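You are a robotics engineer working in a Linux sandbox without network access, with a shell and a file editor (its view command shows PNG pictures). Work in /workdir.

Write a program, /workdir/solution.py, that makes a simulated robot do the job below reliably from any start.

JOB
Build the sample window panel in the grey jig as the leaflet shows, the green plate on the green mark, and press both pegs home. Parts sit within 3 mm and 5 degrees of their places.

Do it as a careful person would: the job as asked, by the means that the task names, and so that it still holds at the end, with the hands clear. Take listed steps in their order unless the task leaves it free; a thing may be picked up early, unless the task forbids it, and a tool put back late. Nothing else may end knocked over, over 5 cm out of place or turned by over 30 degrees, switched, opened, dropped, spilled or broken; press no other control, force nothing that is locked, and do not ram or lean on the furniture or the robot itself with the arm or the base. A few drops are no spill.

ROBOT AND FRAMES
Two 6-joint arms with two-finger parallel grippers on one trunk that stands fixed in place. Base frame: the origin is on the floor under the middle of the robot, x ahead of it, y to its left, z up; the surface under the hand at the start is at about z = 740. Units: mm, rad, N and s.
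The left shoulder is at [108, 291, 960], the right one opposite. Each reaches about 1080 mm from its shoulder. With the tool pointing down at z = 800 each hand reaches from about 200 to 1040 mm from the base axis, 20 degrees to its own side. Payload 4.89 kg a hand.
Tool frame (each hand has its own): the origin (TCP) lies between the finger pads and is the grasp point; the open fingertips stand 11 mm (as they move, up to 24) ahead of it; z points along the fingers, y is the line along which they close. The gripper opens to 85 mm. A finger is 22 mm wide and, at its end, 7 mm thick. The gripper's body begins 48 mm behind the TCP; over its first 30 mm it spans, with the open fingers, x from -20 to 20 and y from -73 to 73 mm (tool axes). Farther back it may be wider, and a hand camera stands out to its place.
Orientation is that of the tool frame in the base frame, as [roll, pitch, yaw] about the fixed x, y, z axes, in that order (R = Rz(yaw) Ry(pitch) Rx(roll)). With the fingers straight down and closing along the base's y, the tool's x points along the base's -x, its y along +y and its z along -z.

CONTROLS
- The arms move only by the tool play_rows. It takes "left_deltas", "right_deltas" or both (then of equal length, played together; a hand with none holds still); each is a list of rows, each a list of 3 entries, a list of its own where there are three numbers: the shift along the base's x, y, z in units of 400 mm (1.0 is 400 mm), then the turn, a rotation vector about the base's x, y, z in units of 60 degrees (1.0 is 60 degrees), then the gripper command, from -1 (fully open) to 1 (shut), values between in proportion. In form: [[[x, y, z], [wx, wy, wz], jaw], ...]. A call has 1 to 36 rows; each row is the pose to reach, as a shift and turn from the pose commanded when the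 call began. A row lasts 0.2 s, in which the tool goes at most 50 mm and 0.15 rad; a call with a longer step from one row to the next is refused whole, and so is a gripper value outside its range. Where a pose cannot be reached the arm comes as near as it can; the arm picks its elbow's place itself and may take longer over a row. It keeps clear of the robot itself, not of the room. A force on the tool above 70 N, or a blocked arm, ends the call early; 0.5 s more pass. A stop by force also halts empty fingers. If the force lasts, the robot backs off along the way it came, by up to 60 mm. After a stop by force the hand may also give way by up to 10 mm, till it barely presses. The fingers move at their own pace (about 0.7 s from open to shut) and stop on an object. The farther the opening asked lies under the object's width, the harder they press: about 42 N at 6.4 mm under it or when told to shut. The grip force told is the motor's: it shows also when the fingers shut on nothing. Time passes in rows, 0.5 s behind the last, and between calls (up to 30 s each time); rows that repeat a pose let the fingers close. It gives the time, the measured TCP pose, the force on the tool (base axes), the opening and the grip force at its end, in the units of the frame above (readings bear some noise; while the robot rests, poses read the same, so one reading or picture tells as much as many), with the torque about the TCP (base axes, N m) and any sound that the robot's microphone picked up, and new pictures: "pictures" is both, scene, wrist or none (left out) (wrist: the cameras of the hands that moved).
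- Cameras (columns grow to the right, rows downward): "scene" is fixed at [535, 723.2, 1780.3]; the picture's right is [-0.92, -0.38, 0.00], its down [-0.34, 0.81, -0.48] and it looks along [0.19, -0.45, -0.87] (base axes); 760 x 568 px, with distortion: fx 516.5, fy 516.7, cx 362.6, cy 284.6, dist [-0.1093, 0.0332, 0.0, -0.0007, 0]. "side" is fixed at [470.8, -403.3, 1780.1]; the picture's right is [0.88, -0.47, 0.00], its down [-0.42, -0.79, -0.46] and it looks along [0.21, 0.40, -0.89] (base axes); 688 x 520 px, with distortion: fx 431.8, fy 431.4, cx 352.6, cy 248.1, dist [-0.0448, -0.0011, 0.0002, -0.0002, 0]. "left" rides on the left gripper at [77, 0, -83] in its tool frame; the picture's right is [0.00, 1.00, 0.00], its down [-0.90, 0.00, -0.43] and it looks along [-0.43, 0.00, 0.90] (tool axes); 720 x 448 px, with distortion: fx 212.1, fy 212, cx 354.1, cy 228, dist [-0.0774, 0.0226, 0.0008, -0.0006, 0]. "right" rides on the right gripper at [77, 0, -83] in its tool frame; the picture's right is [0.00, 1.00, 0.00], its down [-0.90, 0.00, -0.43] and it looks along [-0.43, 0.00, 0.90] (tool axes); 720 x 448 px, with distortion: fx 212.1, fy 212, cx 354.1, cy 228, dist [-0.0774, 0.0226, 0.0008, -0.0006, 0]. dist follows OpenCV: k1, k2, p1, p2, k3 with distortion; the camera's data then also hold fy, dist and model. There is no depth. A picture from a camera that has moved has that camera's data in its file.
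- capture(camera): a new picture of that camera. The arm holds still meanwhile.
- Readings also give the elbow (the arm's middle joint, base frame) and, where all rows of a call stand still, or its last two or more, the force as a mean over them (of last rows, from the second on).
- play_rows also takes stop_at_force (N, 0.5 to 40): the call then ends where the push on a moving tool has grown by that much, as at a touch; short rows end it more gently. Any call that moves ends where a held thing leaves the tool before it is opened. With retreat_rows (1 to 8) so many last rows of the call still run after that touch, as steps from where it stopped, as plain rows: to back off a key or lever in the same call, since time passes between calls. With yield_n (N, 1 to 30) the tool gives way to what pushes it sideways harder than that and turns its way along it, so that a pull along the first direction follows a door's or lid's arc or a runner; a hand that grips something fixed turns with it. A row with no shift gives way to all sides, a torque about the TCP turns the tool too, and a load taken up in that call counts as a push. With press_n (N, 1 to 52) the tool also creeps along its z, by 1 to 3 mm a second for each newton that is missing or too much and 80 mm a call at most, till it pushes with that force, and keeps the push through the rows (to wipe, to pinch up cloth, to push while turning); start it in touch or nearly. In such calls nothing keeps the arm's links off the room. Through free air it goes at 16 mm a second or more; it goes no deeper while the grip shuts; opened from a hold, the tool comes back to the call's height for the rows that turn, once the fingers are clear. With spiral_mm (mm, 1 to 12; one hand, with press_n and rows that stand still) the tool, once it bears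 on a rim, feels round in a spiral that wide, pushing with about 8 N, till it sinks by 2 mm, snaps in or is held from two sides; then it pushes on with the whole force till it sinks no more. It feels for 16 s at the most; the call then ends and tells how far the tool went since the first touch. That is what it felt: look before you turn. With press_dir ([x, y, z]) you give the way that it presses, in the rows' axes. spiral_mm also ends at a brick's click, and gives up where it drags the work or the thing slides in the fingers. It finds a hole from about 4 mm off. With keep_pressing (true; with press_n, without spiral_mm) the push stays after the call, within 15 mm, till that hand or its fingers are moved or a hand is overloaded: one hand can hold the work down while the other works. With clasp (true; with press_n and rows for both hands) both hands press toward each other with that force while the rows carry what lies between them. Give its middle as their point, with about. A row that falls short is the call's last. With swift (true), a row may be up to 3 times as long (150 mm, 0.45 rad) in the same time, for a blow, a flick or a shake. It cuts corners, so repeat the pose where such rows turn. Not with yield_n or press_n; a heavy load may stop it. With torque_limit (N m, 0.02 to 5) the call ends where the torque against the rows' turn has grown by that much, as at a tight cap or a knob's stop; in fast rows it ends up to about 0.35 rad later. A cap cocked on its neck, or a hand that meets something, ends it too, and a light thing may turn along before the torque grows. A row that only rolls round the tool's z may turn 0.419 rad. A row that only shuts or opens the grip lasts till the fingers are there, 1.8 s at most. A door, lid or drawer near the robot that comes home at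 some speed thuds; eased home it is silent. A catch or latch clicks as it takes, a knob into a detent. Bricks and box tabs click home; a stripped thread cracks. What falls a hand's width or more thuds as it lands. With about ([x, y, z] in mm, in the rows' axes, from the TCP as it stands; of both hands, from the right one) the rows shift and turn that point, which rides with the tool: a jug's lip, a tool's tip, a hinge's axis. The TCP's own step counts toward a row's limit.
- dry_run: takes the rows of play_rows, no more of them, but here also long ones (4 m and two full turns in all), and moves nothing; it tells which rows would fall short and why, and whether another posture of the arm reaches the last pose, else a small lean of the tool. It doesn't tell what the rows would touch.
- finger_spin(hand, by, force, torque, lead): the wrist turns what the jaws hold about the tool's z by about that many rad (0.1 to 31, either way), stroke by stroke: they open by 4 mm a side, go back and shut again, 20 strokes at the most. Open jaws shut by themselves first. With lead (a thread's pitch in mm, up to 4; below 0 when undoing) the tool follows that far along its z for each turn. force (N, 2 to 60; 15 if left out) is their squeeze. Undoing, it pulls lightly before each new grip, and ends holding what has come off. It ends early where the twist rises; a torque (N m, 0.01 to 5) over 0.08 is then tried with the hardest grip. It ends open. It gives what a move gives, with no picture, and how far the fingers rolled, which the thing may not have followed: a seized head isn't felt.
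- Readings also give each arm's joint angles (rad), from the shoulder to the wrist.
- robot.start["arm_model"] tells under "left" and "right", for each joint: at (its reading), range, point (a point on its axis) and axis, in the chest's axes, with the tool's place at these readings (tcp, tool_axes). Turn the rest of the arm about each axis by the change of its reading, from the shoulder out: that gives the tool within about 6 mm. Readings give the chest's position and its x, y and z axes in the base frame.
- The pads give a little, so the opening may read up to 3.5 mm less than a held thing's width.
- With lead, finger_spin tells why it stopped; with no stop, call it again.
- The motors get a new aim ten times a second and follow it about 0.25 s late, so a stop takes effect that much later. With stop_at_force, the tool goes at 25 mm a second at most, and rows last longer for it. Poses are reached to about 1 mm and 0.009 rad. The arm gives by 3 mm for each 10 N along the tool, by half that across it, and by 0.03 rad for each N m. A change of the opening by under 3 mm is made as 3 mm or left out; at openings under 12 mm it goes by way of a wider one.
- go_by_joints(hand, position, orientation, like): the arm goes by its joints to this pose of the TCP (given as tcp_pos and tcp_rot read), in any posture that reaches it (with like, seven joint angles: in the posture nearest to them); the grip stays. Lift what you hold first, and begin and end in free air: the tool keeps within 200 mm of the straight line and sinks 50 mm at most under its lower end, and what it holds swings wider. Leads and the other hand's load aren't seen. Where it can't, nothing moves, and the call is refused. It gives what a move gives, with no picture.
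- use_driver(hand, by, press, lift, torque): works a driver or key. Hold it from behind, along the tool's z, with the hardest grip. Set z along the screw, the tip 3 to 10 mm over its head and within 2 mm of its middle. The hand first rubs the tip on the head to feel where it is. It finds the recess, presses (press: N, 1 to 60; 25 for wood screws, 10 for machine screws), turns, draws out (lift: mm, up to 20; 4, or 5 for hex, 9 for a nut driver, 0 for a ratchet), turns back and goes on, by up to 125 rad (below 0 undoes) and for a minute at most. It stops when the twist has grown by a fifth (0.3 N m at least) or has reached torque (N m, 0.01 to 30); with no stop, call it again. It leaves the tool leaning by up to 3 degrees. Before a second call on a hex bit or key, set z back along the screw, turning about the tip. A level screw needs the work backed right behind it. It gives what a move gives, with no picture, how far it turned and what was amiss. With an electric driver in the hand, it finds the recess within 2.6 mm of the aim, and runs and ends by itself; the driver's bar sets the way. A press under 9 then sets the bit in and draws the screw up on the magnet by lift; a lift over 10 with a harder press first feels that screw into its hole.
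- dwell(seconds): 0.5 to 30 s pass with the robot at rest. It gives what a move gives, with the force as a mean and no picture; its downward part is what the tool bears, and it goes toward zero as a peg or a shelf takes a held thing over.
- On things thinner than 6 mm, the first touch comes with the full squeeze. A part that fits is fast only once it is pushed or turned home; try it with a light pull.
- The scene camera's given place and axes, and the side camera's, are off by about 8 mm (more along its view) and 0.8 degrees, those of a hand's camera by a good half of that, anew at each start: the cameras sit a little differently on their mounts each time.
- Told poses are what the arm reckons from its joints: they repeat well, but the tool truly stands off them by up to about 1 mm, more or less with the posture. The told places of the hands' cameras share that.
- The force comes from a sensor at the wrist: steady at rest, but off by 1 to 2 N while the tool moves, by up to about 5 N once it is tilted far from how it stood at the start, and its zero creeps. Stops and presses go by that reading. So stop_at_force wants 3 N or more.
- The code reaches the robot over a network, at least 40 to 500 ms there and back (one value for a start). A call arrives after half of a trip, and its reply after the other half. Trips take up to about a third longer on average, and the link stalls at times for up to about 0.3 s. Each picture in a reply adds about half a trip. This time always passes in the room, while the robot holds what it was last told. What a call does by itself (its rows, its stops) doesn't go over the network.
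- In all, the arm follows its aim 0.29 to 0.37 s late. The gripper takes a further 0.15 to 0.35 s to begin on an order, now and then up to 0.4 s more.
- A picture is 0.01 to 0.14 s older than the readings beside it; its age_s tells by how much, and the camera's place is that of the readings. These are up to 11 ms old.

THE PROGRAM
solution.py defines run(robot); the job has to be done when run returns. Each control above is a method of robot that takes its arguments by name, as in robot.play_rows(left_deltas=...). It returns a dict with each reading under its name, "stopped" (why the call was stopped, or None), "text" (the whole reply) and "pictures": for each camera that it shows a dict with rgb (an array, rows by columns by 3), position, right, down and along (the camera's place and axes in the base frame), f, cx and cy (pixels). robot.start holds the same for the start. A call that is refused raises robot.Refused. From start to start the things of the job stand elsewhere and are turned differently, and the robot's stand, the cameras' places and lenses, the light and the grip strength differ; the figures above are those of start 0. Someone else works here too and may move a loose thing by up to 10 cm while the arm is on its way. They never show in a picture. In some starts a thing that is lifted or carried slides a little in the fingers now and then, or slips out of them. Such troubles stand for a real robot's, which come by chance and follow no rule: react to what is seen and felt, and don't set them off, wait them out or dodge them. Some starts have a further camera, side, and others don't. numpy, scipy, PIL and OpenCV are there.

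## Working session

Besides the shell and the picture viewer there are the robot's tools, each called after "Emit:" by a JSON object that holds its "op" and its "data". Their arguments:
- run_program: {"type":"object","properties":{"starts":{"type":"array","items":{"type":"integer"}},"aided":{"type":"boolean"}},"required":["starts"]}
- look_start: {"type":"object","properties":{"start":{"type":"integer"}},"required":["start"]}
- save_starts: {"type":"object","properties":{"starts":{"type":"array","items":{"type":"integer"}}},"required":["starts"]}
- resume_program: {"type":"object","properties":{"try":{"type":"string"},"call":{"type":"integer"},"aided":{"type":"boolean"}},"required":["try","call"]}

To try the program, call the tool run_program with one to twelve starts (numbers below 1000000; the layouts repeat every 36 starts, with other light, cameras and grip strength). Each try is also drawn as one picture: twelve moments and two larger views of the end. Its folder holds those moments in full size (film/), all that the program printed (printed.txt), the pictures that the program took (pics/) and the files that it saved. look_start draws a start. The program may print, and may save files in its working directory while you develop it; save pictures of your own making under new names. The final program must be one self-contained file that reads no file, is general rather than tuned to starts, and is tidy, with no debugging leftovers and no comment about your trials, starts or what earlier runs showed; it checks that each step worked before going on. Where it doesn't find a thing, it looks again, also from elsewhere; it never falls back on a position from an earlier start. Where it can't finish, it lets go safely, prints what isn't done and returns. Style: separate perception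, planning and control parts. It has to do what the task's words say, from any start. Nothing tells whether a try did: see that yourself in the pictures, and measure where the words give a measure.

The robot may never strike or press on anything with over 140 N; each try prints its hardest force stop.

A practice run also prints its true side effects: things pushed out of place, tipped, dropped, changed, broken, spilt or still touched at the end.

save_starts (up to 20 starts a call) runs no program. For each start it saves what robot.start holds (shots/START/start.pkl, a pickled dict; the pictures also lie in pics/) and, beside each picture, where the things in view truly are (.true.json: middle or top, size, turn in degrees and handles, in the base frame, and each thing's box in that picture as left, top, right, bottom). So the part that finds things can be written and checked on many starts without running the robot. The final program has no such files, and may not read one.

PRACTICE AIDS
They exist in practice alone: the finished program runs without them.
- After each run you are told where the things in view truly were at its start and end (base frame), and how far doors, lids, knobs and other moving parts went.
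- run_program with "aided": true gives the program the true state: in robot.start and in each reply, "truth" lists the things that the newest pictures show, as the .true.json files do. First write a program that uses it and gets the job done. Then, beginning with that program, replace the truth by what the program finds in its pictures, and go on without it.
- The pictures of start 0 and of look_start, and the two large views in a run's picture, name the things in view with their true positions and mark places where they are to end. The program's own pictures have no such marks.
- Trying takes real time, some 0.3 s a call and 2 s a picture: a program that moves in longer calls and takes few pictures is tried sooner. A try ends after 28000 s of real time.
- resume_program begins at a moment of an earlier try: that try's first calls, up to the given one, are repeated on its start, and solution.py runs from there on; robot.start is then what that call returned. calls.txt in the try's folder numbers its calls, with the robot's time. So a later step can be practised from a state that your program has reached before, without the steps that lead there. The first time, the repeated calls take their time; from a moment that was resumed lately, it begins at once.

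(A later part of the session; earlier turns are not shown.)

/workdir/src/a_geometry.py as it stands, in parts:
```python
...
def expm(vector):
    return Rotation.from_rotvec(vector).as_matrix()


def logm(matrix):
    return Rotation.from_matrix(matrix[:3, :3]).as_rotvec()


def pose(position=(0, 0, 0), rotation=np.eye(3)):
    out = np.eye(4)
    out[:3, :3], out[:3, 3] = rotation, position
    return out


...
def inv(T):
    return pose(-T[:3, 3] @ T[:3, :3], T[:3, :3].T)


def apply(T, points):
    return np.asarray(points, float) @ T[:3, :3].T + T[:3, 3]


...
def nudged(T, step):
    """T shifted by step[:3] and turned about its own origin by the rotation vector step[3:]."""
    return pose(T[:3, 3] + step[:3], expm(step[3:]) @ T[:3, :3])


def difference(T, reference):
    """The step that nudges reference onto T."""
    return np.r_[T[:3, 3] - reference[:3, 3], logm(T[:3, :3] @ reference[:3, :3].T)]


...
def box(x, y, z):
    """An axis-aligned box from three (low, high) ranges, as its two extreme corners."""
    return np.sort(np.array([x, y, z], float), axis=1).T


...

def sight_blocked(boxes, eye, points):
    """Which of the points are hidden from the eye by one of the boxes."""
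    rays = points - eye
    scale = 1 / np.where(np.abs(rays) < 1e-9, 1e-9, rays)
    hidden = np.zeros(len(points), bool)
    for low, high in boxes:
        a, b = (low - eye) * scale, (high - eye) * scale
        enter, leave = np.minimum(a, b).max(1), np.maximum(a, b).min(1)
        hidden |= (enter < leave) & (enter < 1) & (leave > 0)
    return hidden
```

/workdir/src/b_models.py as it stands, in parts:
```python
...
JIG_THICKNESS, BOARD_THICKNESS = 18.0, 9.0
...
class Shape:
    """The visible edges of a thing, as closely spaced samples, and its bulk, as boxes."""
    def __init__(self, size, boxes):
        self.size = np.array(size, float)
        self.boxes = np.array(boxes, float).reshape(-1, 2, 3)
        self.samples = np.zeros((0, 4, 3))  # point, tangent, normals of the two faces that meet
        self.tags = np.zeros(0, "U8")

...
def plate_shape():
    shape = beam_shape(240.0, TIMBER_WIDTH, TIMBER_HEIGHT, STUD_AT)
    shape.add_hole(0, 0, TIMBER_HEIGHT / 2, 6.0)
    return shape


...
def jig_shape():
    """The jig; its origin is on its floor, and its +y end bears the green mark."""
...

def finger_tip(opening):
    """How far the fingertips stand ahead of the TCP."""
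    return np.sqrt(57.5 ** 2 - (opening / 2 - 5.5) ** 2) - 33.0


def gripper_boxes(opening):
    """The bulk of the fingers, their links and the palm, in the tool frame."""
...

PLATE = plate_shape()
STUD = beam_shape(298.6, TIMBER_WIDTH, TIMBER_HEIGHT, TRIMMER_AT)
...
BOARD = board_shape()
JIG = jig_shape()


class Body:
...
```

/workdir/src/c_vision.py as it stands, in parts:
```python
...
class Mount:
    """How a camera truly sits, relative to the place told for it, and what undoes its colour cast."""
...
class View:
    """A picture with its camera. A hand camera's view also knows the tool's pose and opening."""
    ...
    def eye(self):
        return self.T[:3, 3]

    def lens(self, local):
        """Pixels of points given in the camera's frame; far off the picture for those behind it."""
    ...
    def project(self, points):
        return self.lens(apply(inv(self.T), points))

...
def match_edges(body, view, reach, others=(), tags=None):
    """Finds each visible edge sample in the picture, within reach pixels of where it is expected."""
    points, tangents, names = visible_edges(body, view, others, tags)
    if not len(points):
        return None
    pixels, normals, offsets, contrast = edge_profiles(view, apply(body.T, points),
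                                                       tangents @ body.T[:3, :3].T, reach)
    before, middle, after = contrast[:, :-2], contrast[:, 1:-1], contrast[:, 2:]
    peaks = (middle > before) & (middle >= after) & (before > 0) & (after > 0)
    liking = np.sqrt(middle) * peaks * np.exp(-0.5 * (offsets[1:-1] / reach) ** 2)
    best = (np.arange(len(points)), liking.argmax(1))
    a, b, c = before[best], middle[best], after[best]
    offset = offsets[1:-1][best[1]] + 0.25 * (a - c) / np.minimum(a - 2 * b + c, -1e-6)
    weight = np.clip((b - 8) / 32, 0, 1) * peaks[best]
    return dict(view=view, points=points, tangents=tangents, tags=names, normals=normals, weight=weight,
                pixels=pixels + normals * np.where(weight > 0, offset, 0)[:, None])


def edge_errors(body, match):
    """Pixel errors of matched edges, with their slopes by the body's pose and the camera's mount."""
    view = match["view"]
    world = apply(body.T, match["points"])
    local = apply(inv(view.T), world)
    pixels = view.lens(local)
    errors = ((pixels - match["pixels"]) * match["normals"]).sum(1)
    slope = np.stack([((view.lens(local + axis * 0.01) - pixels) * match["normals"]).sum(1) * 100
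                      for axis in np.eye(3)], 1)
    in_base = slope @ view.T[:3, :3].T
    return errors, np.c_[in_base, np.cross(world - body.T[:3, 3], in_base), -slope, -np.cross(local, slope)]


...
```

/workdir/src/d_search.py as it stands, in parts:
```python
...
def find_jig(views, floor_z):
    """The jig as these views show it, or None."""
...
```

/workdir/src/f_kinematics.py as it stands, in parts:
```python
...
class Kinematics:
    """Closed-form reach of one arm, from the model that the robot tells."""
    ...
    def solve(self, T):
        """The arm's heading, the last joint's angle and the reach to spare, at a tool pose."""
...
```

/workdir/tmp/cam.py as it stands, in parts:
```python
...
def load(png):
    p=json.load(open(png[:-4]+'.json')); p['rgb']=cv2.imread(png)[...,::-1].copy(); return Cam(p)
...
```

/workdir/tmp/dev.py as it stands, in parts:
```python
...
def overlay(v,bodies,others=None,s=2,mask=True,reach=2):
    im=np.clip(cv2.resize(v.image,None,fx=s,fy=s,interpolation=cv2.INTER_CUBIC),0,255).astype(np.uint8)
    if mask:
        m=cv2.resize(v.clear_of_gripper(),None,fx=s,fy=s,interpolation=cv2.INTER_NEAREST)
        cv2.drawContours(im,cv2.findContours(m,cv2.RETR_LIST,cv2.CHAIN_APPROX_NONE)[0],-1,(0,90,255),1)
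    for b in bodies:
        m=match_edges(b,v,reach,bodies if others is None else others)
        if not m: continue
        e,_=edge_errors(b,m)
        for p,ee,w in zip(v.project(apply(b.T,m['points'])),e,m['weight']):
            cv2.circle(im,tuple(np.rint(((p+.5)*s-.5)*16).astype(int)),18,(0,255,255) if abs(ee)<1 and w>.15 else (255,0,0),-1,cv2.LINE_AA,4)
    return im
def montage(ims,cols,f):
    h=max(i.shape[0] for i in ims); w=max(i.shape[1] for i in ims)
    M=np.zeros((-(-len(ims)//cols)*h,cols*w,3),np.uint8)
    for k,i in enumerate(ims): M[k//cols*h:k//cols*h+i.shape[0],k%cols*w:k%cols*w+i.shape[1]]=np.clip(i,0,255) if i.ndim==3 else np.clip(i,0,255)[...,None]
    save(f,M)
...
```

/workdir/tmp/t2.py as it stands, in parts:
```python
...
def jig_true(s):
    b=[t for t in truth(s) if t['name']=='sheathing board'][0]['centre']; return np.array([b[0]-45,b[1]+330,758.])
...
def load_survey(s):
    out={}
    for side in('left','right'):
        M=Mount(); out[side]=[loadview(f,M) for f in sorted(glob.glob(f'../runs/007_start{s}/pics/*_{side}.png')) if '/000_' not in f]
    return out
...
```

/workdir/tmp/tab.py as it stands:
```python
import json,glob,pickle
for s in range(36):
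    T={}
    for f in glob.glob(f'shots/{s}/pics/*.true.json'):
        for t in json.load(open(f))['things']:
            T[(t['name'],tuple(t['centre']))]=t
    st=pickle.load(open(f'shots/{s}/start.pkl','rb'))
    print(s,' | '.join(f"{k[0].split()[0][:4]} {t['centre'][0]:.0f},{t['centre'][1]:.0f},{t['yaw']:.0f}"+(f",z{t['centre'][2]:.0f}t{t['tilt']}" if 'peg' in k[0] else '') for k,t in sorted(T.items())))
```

```bash
cd /workdir && python3 tmp/tab.py | head -40; ls runs runs/007_start18 runs/007_start18/pics | head -90; cat shots/0/pics/000_scene.true.json | head -c 3500
```

```text
0 head 732,628,180 | insu 601,-357,-48 | insu 877,-382,111 | oak 812,697,45,z749t80 | oak 864,680,-168,z749t80 | shea 775,-170,0 | sole 740,550,-177 | wall 728,411,-4 | wall 743,478,1 | wind 931,137,-70 | wind 939,326,-97
1 head 601,571,174 | insu 467,-416,-115 | insu 645,-436,-89 | oak 618,676,35,z749t80 | oak 889,606,46,z749t80 | shea 675,-220,0 | sole 625,500,179 | wall 547,356,180 | wall 642,432,-177 | wind 832,10,-103 | wind 889,428,86
2 head 750,519,177 | insu 697,-488,5 | insu 948,-471,118 | oak 665,575,38,z749t80 | oak 772,619,-163,z749t80 | shea 775,-270,0 | sole 742,447,176 | wall 739,346,10 | wall 1003,462,71 | wind 919,-37,-91 | wind 920,144,-93
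3 head 624,424,172 | insu 483,-505,-23 | insu 802,-557,-26 | oak 840,493,53,z749t80 | oak 874,219,-152,z749t80 | shea 725,-370,0 | sole 677,347,179 | wall 637,217,178 | wall 767,288,-180 | wind 872,70,-92 | wind 874,-132,-95
4 head 850,603,-2 | insu 522,-463,120 | insu 737,-489,-177 | oak 548,508,-24,z749t80 | oak 928,340,131,z749t80 | shea 725,-270,0 | sole 665,439,-179 | wall 651,372,-3 | wall 692,300,-2 | wind 876,-52,77 | wind 881,166,-97
5 head 509,639,-176 | insu 510,-395,52 | insu 804,-415,38 | oak 746,506,46,z749t80 | oak 758,655,118,z749t80 | shea 725,-220,0 | sole 991,533,-135 | wall 602,427,5 | wall 690,350,0 | wind 876,-26,-105 | wind 890,174,96
6 head 549,559,31 | insu 440,-528,-39 | insu 806,-494,77 | leaf 994,10,-90 | oak 838,516,95,z749t80 | oak 942,370,-173,z749t80 | shea 675,-320,0 | sole 563,415,-175 | wall 619,337,-1 | wall 633,257,2 | wind 820,-87,-65 | wind 843,215,-106
7 head 997,376,75 | insu 636,-491,-110 | insu 798,-529,-157 | oak 683,320,-29,z749t80 | oak 888,283,164,z749t80 | shea 725,-320,0 | sole 666,446,-154 | wall 705,260,-1 | wall 707,579,-172 | wind 874,-128,-114 | wind 882,63,74
8 head 582,587,-46 | insu 487,-448,-108 | insu 691,-468,136 | oak 740,541,78,z749t80 | oak 855,348,117,z749t80 | shea 675,-270,0 | sole 625,450,179 | wall 587,386,1 | wall 627,317,2 | wind 823,173,94 | wind 846,-53,-96
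9 head 607,332,-179 | insu 658,-551,-113 | insu 816,-629,-100 | oak 821,360,110,z749t80 | oak 893,269,17,z749t80 | shea 725,-370,0 | sole 1027,392,119 | wall 663,274,0 | wall 666,194,-175 | wind 865,-159,-88 | wind 890,72,-78
10 head 669,653,-173 | insu 586,-344,118 | insu 793,-323,82 | oak 886,668,-122,z749t80 | oak 956,416,5,z749t80 | shea 775,-170,0 | sole 645,558,-179 | wall 726,401,174 | wall 755,480,1 | wind 928,244,-105 | wind 932,45,-104
11 head 659,505,0 | insu 517,-385,-134 | insu 727,-518,19 | oak 766,437,70,z749t80 | oak 923,579,16,z749t80 | shea 775,-320,0 | sole 1046,456,73 | wall 713,351,-3 | wall 838,259,11 | wind 925,91,-104 | wind 937,-127,-85
12 head 703,517,-180 | insu 607,-490,-99 | insu 756,-515,69 | oak 813,596,-139,z749t80 | oak 976,466,80,z749t80 | shea 725,-270,0 | sole 679,450,-180 | wall 670,311,177 | wall 701,381,-2 | wind 868,247,-87 | wind 887,4,69
13 head 614,523,27 | insu 397,-550,152 | insu 917,-499,2 | oak 937,437,-78,z749t80 | oak 958,369,-35,z749t80 | shea 675,-370,0 | sole 636,386,179 | wall 615,287,-2 | wall 627,213,1 | wind 825,55,-96 | wind 827,-124,-62
14 head 562,657,177 | insu 731,-357,92 | insu 875,-367,80 | oak 727,711,-2,z749t80 | oak 890,712,86,z749t80 | shea 725,-170,0 | sole 673,545,177 | wall 680,485,0 | wall 707,421,0 | wind 861,26,101 | wind 989,552,-87
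15 head 656,564,8 | insu 605,-464,-143 | insu 848,-490,-45 | oak 705,376,145,z749t80 | oak 874,616,-50,z749t80 | shea 775,-270,0 | sole 705,452,178 | wall 691,303,179 | wall 1004,463,85 | wind 904,-1,-100 | wind 912,170,-95
16 head 640,464,178 | insu 569,-546,-177 | insu 799,-567,-64 | oak 777,520,-128,z749t80 | oak 926,407,69,z749t80 | shea 675,-320,0 | sole 601,587,166 | wall 627,252,-179 | wall 780,325,0 | wind 832,-114,-105 | wind 841,80,-88
17 head 625,520,-179 | insu 544,-470,-49 | insu 778,-476,30 | oak 670,597,126,z749t80 | oak 958,448,-19,z749t80 | shea 675,-270,0 | sole 625,450,179 | wall 633,306,-5 | wall 655,380,1 | wind 828,71,107 | wind 917,380,-10
18 head 727,621,-165 | insu 612,-440,81 | insu 927,-424,174 | oak 872,357,87,z749t80 | oak 936,370,27,z749t80 | shea 825,-220,0 | sole 701,524,179 | wall 638,359,-4 | wall 709,437,3 | wind 976,173,-56 | wind 990,-4,-96
19 head 571,685,146 | insu 430,-327,53 | insu 894,-326,86 | oak 879,713,125,z749t80 | oak 1044,444,101,z749t80 | shea 725,-170,0 | sole 551,554,176 | wall 700,468,170 | wall 903,504,88 | wind 879,211,-95 | wind 904,37,-95
20 head 629,649,123 | insu 616,-451,56 | insu 776,-438,156 | oak 788,573,-49,z749t80 | oak 988,455,-38,z749t80 | shea 725,-220,0 | sole 645,502,-180 | wall 649,435,2 | wall 712,362,3 | wind 875,-21,-83 | wind 890,244,-93
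21 head 672,494,170 | insu 685,-533,-55 | insu 845,-472,-84 | oak 938,555,98,z749t80 | oak 962,156,129,z749t80 | shea 775,-320,0 | sole 724,408,-179 | wall 756,258,-5 | wall 765,336,1 | wind 942,-15,-92 | wind 957,295,-84
22 head 746,674,146 | insu 537,-396,168 | insu 887,-370,-9 | oak 918,648,21,z749t80 | oak 1088,535,-141,z749t80 | shea 775,-170,0 | sole 723,537,178 | wall 750,472,178 | wall 770,410,1 | wind 915,260,-88 | wind 949,69,-84
23 head 675,620,-179 | insu 697,-353,-96 | insu 907,-352,71 | oak 566,723,93,z749t80 | oak 893,441,-7,z749t80 | shea 725,-170,0 | sole 652,544,-174 | wall 688,436,2 | wall 970,618,-80 | wind 884,17,-98 | wind 893,238,89
24 head 655,579,-180 | insu 636,-453,100 | insu 935,-438,149 | oak 710,648,-85,z749t80 | oak 784,507,57,z749t80 | shea 725,-220,0 | sole 581,501,177 | wall 636,430,2 | wall 706,351,0 | wind 879,-32,-73 | wind 910,419,-4
25 head 754,626,17 | insu 686,-460,-27 | insu 852,-438,39 | oak 767,512,-6,z749t80 | oak 1028,478,103,z749t80 | shea 775,-220,0 | sole 580,493,-173 | wall 640,353,-175 | wall 757,423,0 | wind 906,-10,-89 | wind 924,154,-118
26 head 563,656,-176 | insu 488,-389,-134 | insu 667,-356,-150 | oak 705,547,101,z749t80 | oak 875,652,-41,z749t80 | shea 675,-170,0 | sole 521,548,175 | wall 609,414,-1 | wall 659,481,0 | wind 840,56,-92 | wind 900,472,-177
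27 head 525,604,22 | insu 477,-399,102 | insu 748,-394,112 | oak 766,655,146,z749t80 | oak 904,601,137,z749t80 | shea 675,-220,0 | sole 625,500,179 | wall 608,431,-4 | wall 636,350,-1 | wind 819,41,-95 | wind 835,202,-99
28 head 995,589,179 | insu 673,-471,-102 | insu 848,-486,-116 | oak 747,577,-108,z749t80 | oak 1090,370,57,z749t80 | shea 775,-270,0 | sole 712,460,177 | wall 687,366,0 | wall 755,303,0 | wind 930,-34,-84 | wind 939,175,-87
29 head 746,683,13 | insu 765,-448,-133 | insu 928,-388,87 | oak 952,368,27,z749t80 | oak 967,618,20,z749t80 | shea 775,-220,0 | sole 712,534,-169 | wall 637,429,4 | wall 732,355,-1 | wind 932,250,-96 | wind 939,-3,-98
30 head 710,453,179 | insu 462,-501,31 | insu 984,-410,-96 | oak 682,554,111,z749t80 | oak 953,419,151,z749t80 | shea 725,-320,0 | sole 714,397,-180 | wall 622,333,-2 | wall 686,250,0 | wind 867,114,-107 | wind 991,300,33
31 head 651,486,-5 | insu 673,-512,57 | insu 910,-470,-145 | oak 836,590,1,z749t80 | oak 954,483,-58,z749t80 | shea 725,-270,0 | sole 636,418,-179 | wall 651,306,-2 | wall 986,343,-174 | wind 876,163,100 | wind 885,-72,109
32 head 584,669,167 | insu 626,-368,-46 | insu 781,-336,62 | oak 952,546,24,z749t80 | oak 995,438,114,z749t80 | shea 725,-170,0 | sole 698,558,177 | wall 712,493,1 | wall 732,417,2 | wind 886,58,-95 | wind 904,275,-88
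33 head 806,411,180 | insu 640,-583,29 | insu 804,-555,-100 | oak 849,497,85,z749t80 | oak 959,284,105,z749t80 | shea 825,-370,0 | sole 764,343,179 | wall 768,280,-2 | wall 794,206,-1 | wind 962,-170,-85 | wind 974,64,-101
34 head 759,546,-175 | insu 541,-502,-95 | insu 897,-463,105 | oak 1028,365,-105,z749t80 | oak 1064,540,115,z749t80 | shea 775,-270,0 | sole 751,449,-179 | wall 730,379,4 | wall 736,306,-3 | wind 918,-81,-114 | wind 921,137,79
35 head 701,527,6 | insu 601,-480,-12 | insu 913,-469,-51 | oak 701,647,87,z749t80 | oak 963,558,-19,z749t80 | shea 775,-270,0 | sole 684,441,178 | wall 663,303,-176 | wall 733,370,2 | wind 934,197,-95 | wind 946,-8,94
runs:
003_start1
004_start0
005_start0
006_start9
007_start1
007_start11
007_start17
007_start18
007_start19
007_start2
007_start28
007_start3
007_start33
007_start4
007_start6
007_start7

runs/007_start18:
calls.txt
film
film.png
pics
printed.txt
solution.py

runs/007_start18/pics:
000_left.json
000_left.png
000_right.json
000_right.png
000_scene.json
000_scene.png
000_side.json
000_side.png
004_left.json
004_left.png
006_left.json
006_left.png
009_left.json
009_left.png
011_left.json
011_left.png
014_left.json
014_left.png
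016_left.json
016_left.png
019_left.json
019_left.png
021_left.json
021_left.png
024_left.json
024_left.png
028_right.json
028_right.png
030_right.json
030_right.png
033_right.json
033_right.png
035_right.json
035_right.png
038_right.json
038_right.png
040_right.json
040_right.png
043_right.json
043_right.png
{"time_s": 0.0, "things": [{"name": "sole plate", "centre": [740.0, 550.0, 771.0], "size": [240.0, 38.0, 63.0], "yaw": -177.0, "tilt": 0, "foot_top_z": [740.0, 803.0], "box": [237, 401, 360, 467]}, {"name": "head plate", "centre": [732.0, 628.0, 771.0], "size": [240.0, 38.0, 63.0], "yaw": 180.0, "tilt": 0, "foot_top_z": [740.0, 803.0], "box": [221, 437, 346, 510]}, {"name": "wall stud", "centre": [728.0, 411.0, 771.0], "size": [299.0, 38.0, 63.0], "yaw": -4.0, "tilt": 0, "foot_top_z": [740.0, 803.0], "box": [264, 332, 403, 417]}, {"name": "window trimmer", "centre": [939.0, 326.0, 771.0], "size": [139.0, 38.0, 63.0], "yaw": -97.0, "tilt": 0, "foot_top_z": [740.0, 803.0], "box": [232, 273, 286, 341]}, {"name": "insulation block", "centre": [601.0, -357.0, 770.0], "size": [46.0, 122.0, 61.0], "yaw": -48.0, "tilt": 0, "foot_top_z": [740.0, 801.0], "box": [463, 125, 512, 159]}, {"name": "wall stud", "centre": [743.0, 478.0, 771.0], "size": [299.0, 38.0, 63.0], "yaw": 1.0, "tilt": 0, "foot_top_z": [740.0, 803.0], "box": [240, 362, 386, 439]}, {"name": "window trimmer", "centre": [931.0, 137.0, 771.0], "size": [139.0, 38.0, 63.0], "yaw": -70.0, "tilt": 0, "foot_top_z": [740.0, 803.0], "box": [288, 210, 313, 274]}, {"name": "insulation block", "centre": [877.0, -382.0, 770.0], "size": [46.0, 122.0, 61.0], "yaw": 111.0, "tilt": 0, "foot_top_z": [740.0, 801.0], "box": [375, 95, 419, 123]}, {"name": "sheathing board", "centre": [775.0, -170.0, 776.0], "size": [360.0, 200.0, 9.0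], "yaw": 0.0, "tilt": 0, "foot_top_z": [772.0, 781.0], "box": [327, 124, 484, 220]}, {"name": "oak peg", "centre": [812.0, 697.0, 749.0], "size": [21.0, 21.0, 41.0], "yaw": 45.0, "tilt": 80, "foot_top_z": [733.0, 765.0], "box": [227, 480, 243, 505]}, {"name": "oak peg", "centre": [864.0, 680.0, 749.0], "size": [21.0, 21.0, 41.0], "yaw": -168.0, "tilt": 80, "foot_top_z": [735.0, 763.0], "box": [202, 467, 225, 479]}]}
```

View /workdir/start0/pics/000_scene.png

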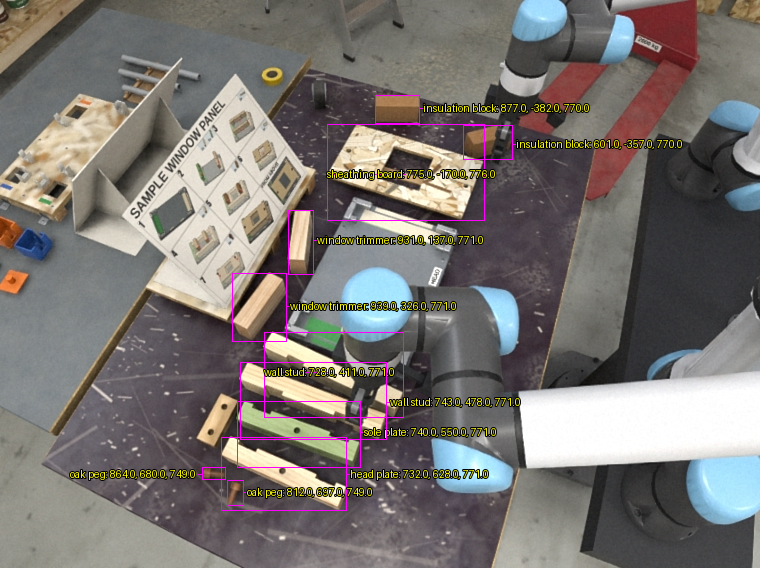

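```bash
cd /workdir/tmp && cat > t5.py <<'E'
exec(open('dev.py').read())
S=pickle.load(open('../shots/0/start.pkl','rb'))
for k,v in S['arm_model']['left'].items(): print(k,np.array(v))
K=Kinematics(S['arm_model']['left'],np.array(S['chest position'])); print(K.__dict__)
print([k for k in S])
E
python3 t5.py; ls ../runs/007_start18/film; python3 - <<'E'
import cv2,numpy as np,glob
ims=[]
for f in sorted(glob.glob('/workdir/runs/007_start18/film/*'))[:12]:
    im=cv2.imread(f); print(f,im.shape)
E
```

```text
at [-0.35  0.16  0.    1.71  1.87  1.57 -0.35]
range [[-2.97  2.97]
 [-1.66  1.95]
 [ 0.    0.  ]
 [ 0.03  2.86]
 [-1.15  4.76]
 [-2.97  2.97]
 [-3.05  3.05]]
point [[ 60.  420.    0. ]
 [108.  290.6   0. ]
 [108.  290.6   0. ]
 [126.6 437.2 419.5]
 [477.4 567.3 302.6]
 [521.6 448.2 302.6]
 [615.5 483.  202.8]]
axis [[ 0.    0.   -1.  ]
 [-0.35  0.94  0.  ]
 [ 0.    0.    0.  ]
 [-0.35  0.94  0.  ]
 [ 0.35 -0.94  0.  ]
 [ 0.94  0.35  0.  ]
 [-0.   -0.    1.  ]]
slides [False False False False False False False]
tcp [615.6 483.   60.7]
tool_axes [[-1. -0. -0.]
 [-0.  1.  0.]
 [ 0.  0. -1.]]
{'mirror': array([1., 1., 1.]), 'base': array([ 59.8, 420. , 960.1]), 'hand': np.float64(242.01976000000005), 'upper': np.float64(425.03981858973873), 'fore': np.float64(391.9850227902898), 'link': np.float64(99.9886093767145), 'sideways': np.float64(134.00219226310404), 'roll_limit': 3.05433}
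['stopped', 'text', 'time_s', 'left_tcp_pos', 'left_tcp_rot', 'left_contact_force', 'left_wrist_torque', 'left_grip_width', 'left_gripper_force', 'left_joint angles', 'left_elbow', 'right_tcp_pos', 'right_tcp_rot', 'right_contact_force', 'right_wrist_torque', 'right_grip_width', 'right_gripper_force', 'right_joint angles', 'right_elbow', 'chest position', 'chest axes', 'pictures', 'arm_model']
00_0s.png
01_6s.png
02_12s.png
03_20s.png
04_26s.png
05_33s.png
06_33s.png
07_42s.png
08_50s.png
09_58s.png
10_66s.png
11_66s.png
/workdir/runs/007_start18/film/00_0s.png (400, 640, 3)
/workdir/runs/007_start18/film/01_6s.png (400, 640, 3)
/workdir/runs/007_start18/film/02_12s.png (400, 640, 3)
/workdir/runs/007_start18/film/03_20s.png (400, 640, 3)
/workdir/runs/007_start18/film/04_26s.png (400, 640, 3)
/workdir/runs/007_start18/film/05_33s.png (400, 640, 3)
/workdir/runs/007_start18/film/06_33s.png (400, 640, 3)
/workdir/runs/007_start18/film/07_42s.png (400, 640, 3)
/workdir/runs/007_start18/film/08_50s.png (400, 640, 3)
/workdir/runs/007_start18/film/09_58s.png (400, 640, 3)
/workdir/runs/007_start18/film/10_66s.png (400, 640, 3)
/workdir/runs/007_start18/film/11_66s.png (400, 640, 3)
```

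View /workdir/runs/007_start18/film.png

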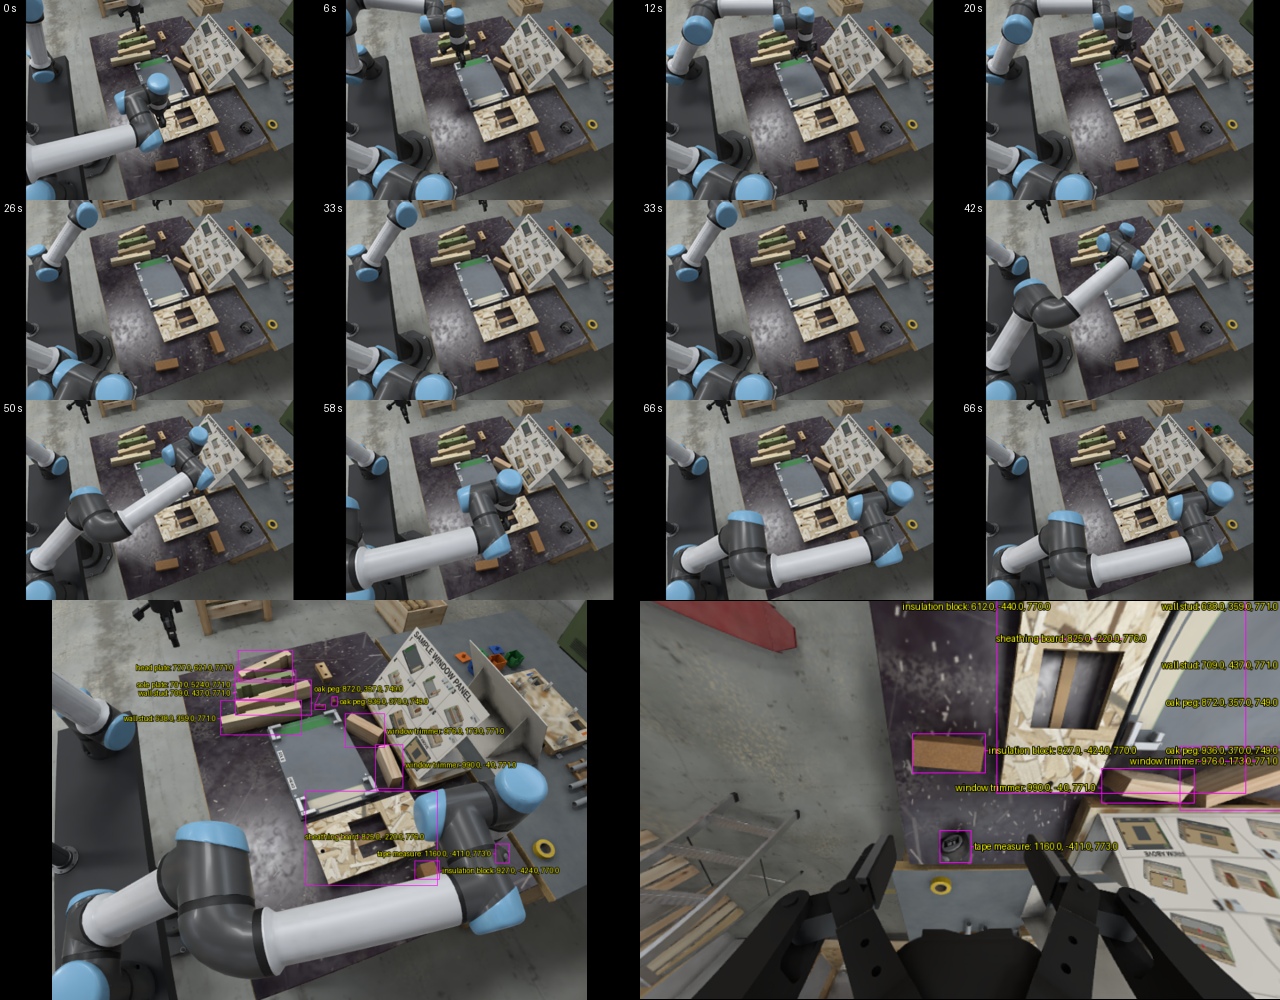

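```bash
cd /workdir/tmp && cat > t6.py <<'E'
exec(open('dev.py').read())
ims=[]
for s in (0,3,5,8,12,20):
    S=pickle.load(open(f'../shots/{s}/start.pkl','rb'))
    for cam in S['pictures']:
        v=View(S['pictures'][cam],Mount())
        for side in('left','right'):
            if cam==side: continue
            T=pose(S[side+'_tcp_pos'],Rotation.from_euler('xyz',S[side+'_tcp_rot']).as_matrix())
            c=apply(T,[30,0,-70]); p=v.project(c); d=apply(inv(v.T),c)[2]
            if d<50 or not(20<p[0]<v.image.shape[1]-20 and 20<p[1]<v.image.shape[0]-20): continue
            r=130*v.focal[0]/d; k=160/r
            M=np.array([[k,0,160-k*p[0]],[0,k,160-k*p[1]]])
            im=np.clip(cv2.warpAffine(S['pictures'][cam]['rgb'],M,(320,320),flags=cv2.INTER_CUBIC).astype(float)/255,0,1)**0.6*255
            im=im.astype(np.uint8).copy()
            for q,col in(([77,0,-83],(255,0,0)),([0,0,0],(0,255,0))):
                u=(v.project(apply(T,q))-p)*k+160; cv2.circle(im,tuple(int(a) for a in u),3,col,-1)
            ims.append(im)
print(len(ims)); montage(ims[:16],4,'a.png')
E
python3 t6.py
```

```text
23
```

View /workdir/tmp/a.png

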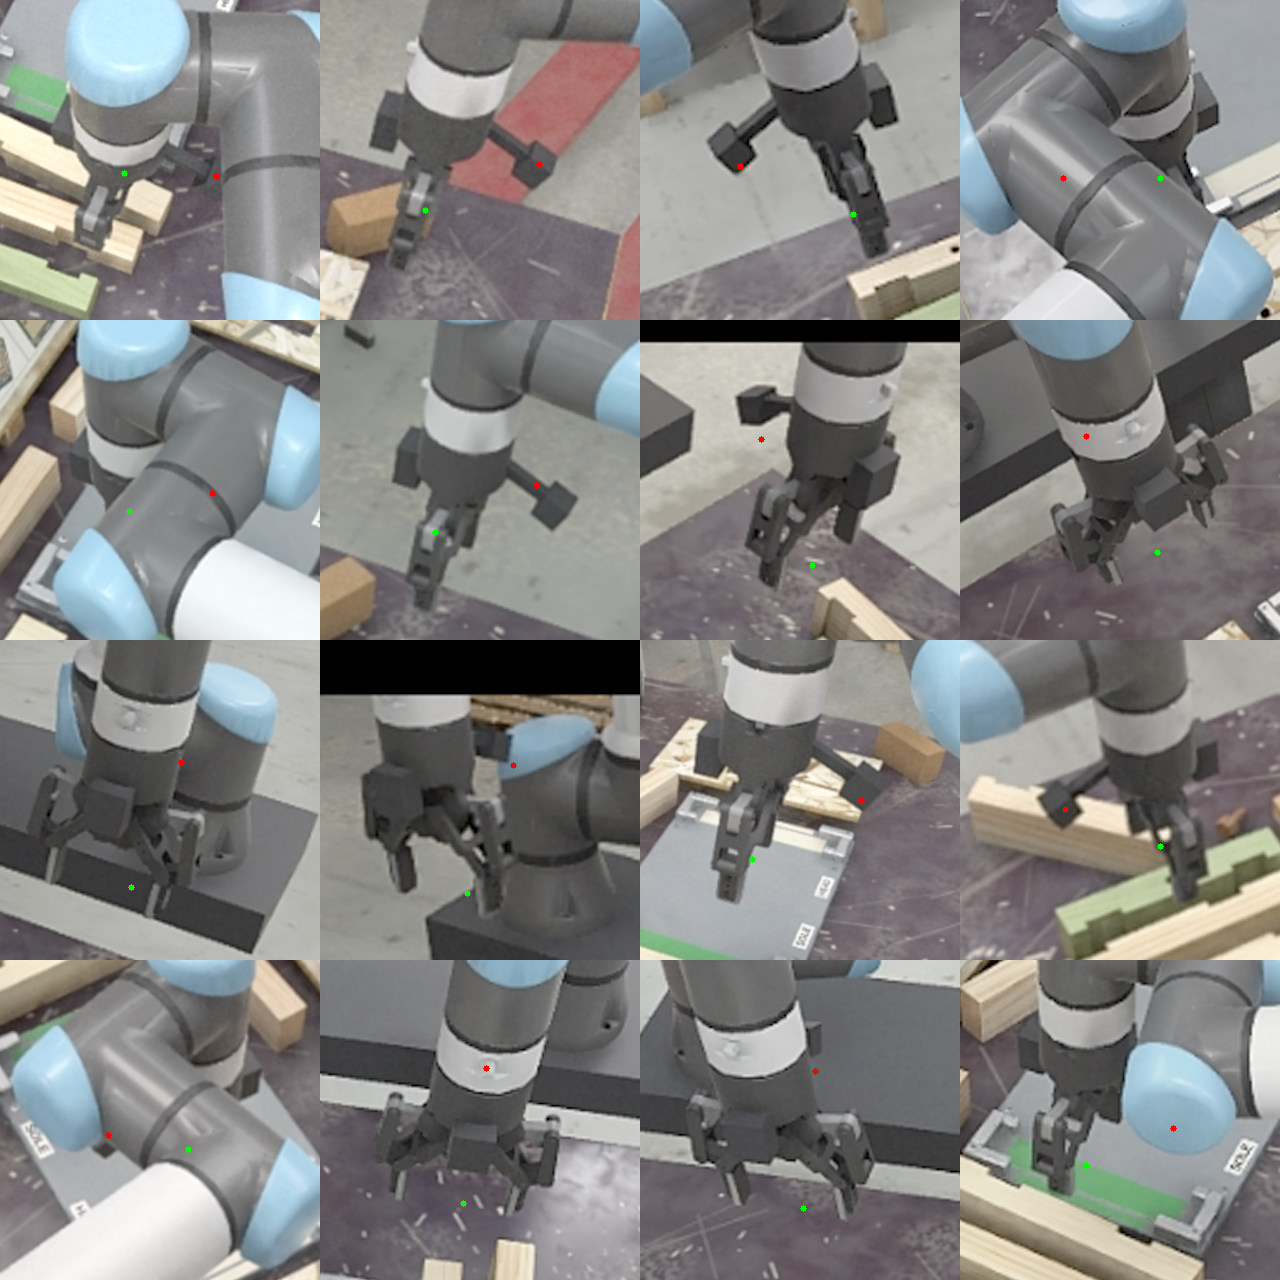

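```bash
cd /workdir && python3 - <<'E'
import re
p='src/b_models.py'; s=open(p).read()
s=s.replace('''        self.samples = np.zeros((0, 4, 3))''','''        self.hull = np.array([[self.boxes[:, 0].min(0), self.boxes[:, 1].max(0)]])
        self.samples = np.zeros((0, 4, 3))''')
s=s.replace('''def finger_tip(opening):''','''def leaflet_shape():
    """The room that the leaflet and its pallet take up behind the jig, in the jig's frame."""
    steps = [box((258 + 0.7 * (z - 32), 600), (-225, 225), (z, z + 15)) for z in range(32, 300, 15)]
    return Shape((342, 450, 330), [box((258, 600), (-240, 240), (-JIG_THICKNESS, 32))] + steps)


def finger_tip(opening):''')
s=s.replace('''PLATE = plate_shape()''','''@functools.lru_cache(maxsize=None)
def hand_bulk(opening):
    """Points on the surface of the whole hand, with its camera, in the tool frame."""
    fittings = [box((64, 104), (-15, 15), (-116, -75)), box((32, 70), (-6, 6), (-135, -98)),
                box((-58, -30), (-20, 20), (-122, -72))]
    return np.concatenate([surface_points(gripper_boxes(opening)[2:], 11), surface_points(fittings, 20),
                           surface_points(gripper_boxes(opening)[:2], 20)])


PLATE = plate_shape()''')
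s=s.replace('''JIG = jig_shape()
''','''JIG = jig_shape()
LEAFLET = leaflet_shape()
''')
open(p,'w').write(s)
p='src/a_geometry.py'; s=open(p).read()
s=s.replace("import cv2\n","import functools\nimport itertools\nfrom collections import namedtuple\n\nimport cv2\n")
s=s.replace('''def sight_blocked(''','''def surface_points(boxes, spacing):
    """Points on the faces of the boxes, at most spacing apart."""
    clouds = []
    for low, high in boxes:
        ticks = [np.linspace(a, b, int(np.ceil((b - a) / spacing)) + 1) for a, b in zip(low, high)]
        grid = np.stack(np.meshgrid(*ticks), -1).reshape(-1, 3)
        clouds.append(grid[((grid == low) | (grid == high)).any(1)])
    return np.concatenate(clouds)


def sight_blocked(''')
open(p,'w').write(s)

p='src/c_vision.py'; s=open(p).read()
s=s.replace('''    return dict(view=view, points=points,''','''    return dict(body=body, view=view, points=points,''')
a=s.index('def edge_errors'); 
s=s[:a]+'''def edge_errors(match, origin):
    """Pixel errors of matched edges, with their slopes by a step of the body about origin and of the mount."""
    view = match["view"]
    world = apply(match["body"].T, match["points"])
    local = apply(inv(view.T), world)
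    pixels = view.lens(local)
    errors = ((pixels - match["pixels"]) * match["normals"]).sum(1)
    slope = np.stack([((view.lens(local + axis * 0.01) - pixels) * match["normals"]).sum(1) * 100
                      for axis in np.eye(3)], 1)
    in_base = slope @ view.T[:3, :3].T
    return errors, np.c_[in_base, np.cross(world - origin, in_base), -slope, -np.cross(local, slope)]


def fit_pose(body, views, doubt, reaches=(6, 3, 2), others=(), tags=None, riders=(), mount=None):
    """Moves the body till its edges lie on those in the views, and tells what share of them do.

    doubt holds how far its present pose may be off, as three shifts and three turns in its own axes.
    Riders are bodies that move with it, others may hide it. A mount that is given is adjusted too.
    """
    prior = body.T
    mount_doubt = [5, 5, 10, 0.01, 0.01, 0.01] if mount else np.full(6, 1e-9)
    axes = np.eye(12)
    axes[:3, :3] = axes[3:6, 3:6] = prior[:3, :3]
    stiffness = axes @ np.diag(1 / np.r_[doubt, mount_doubt] ** 2) @ axes.T
    share = 0.0
    for reach in reaches:
        matches = [match_edges(member, view, reach, others, tags) for member in (body, *riders) for view in views]
        matches = [match for match in matches if match]
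        if sum(len(match["points"]) for match in matches) < 10:
            return 0.0
        weights = np.concatenate([match["weight"] for match in matches])
        for scale in (reach / 2, reach / 3, reach / 4, reach / 4):
            errors, slopes = map(np.concatenate, zip(*(edge_errors(match, body.T[:3, 3]) for match in matches)))
            trust = weights / (1 + (errors / scale) ** 2) ** 2
            drift = np.r_[difference(body.T, prior), difference(mount.T, np.eye(4)) if mount else np.zeros(6)]
            step = -np.linalg.solve(slopes.T @ (slopes * trust[:, None]) + stiffness,
                                    slopes.T @ (errors * trust) + stiffness @ drift)
            motion = nudged(body.T, step[:6]) @ inv(body.T)
            for member in (body, *riders):
                member.T = rigid(motion @ member.T)
            if mount:
                mount.T = mount.T @ pose(step[6:9], expm(step[9:]))
        share = float(np.mean((np.abs(errors) < 1.0) & (weights > 0.15)))
    return share


'''
open(p,'w').write(s)
p='src/a_geometry.py'; s=open(p).read()
s=s.replace('''def apply(T, points):''','''def rigid(T):
    """T without the rounding errors that long products gather."""
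    return pose(T[:3, 3], expm(logm(T)))


def apply(T, points):''')
open(p,'w').write(s)
p='tmp/dev.py'; s=open(p).read()
s=s.replace("edge_errors(b,m)","edge_errors(m,b.T[:3,3])")
open(p,'w').write(s)
E
cd tmp; cat > t7.py <<'E'
__name__='x'; exec(open('t2.py').read())
ims=[]
for s in (18,19,28,33):
    V=load_survey(s); v=V['left'][0]; ims.append(v.image)
    print(s,jig_true(s),find_jig([v],758) is not None)
montage(ims,2,'a.png')
E
python3 t7.py
```

```text
18 [780. 110. 758.] False
19 [680. 160. 758.] True
28 [730.  60. 758.] True
33 [780. -40. 758.] True
```

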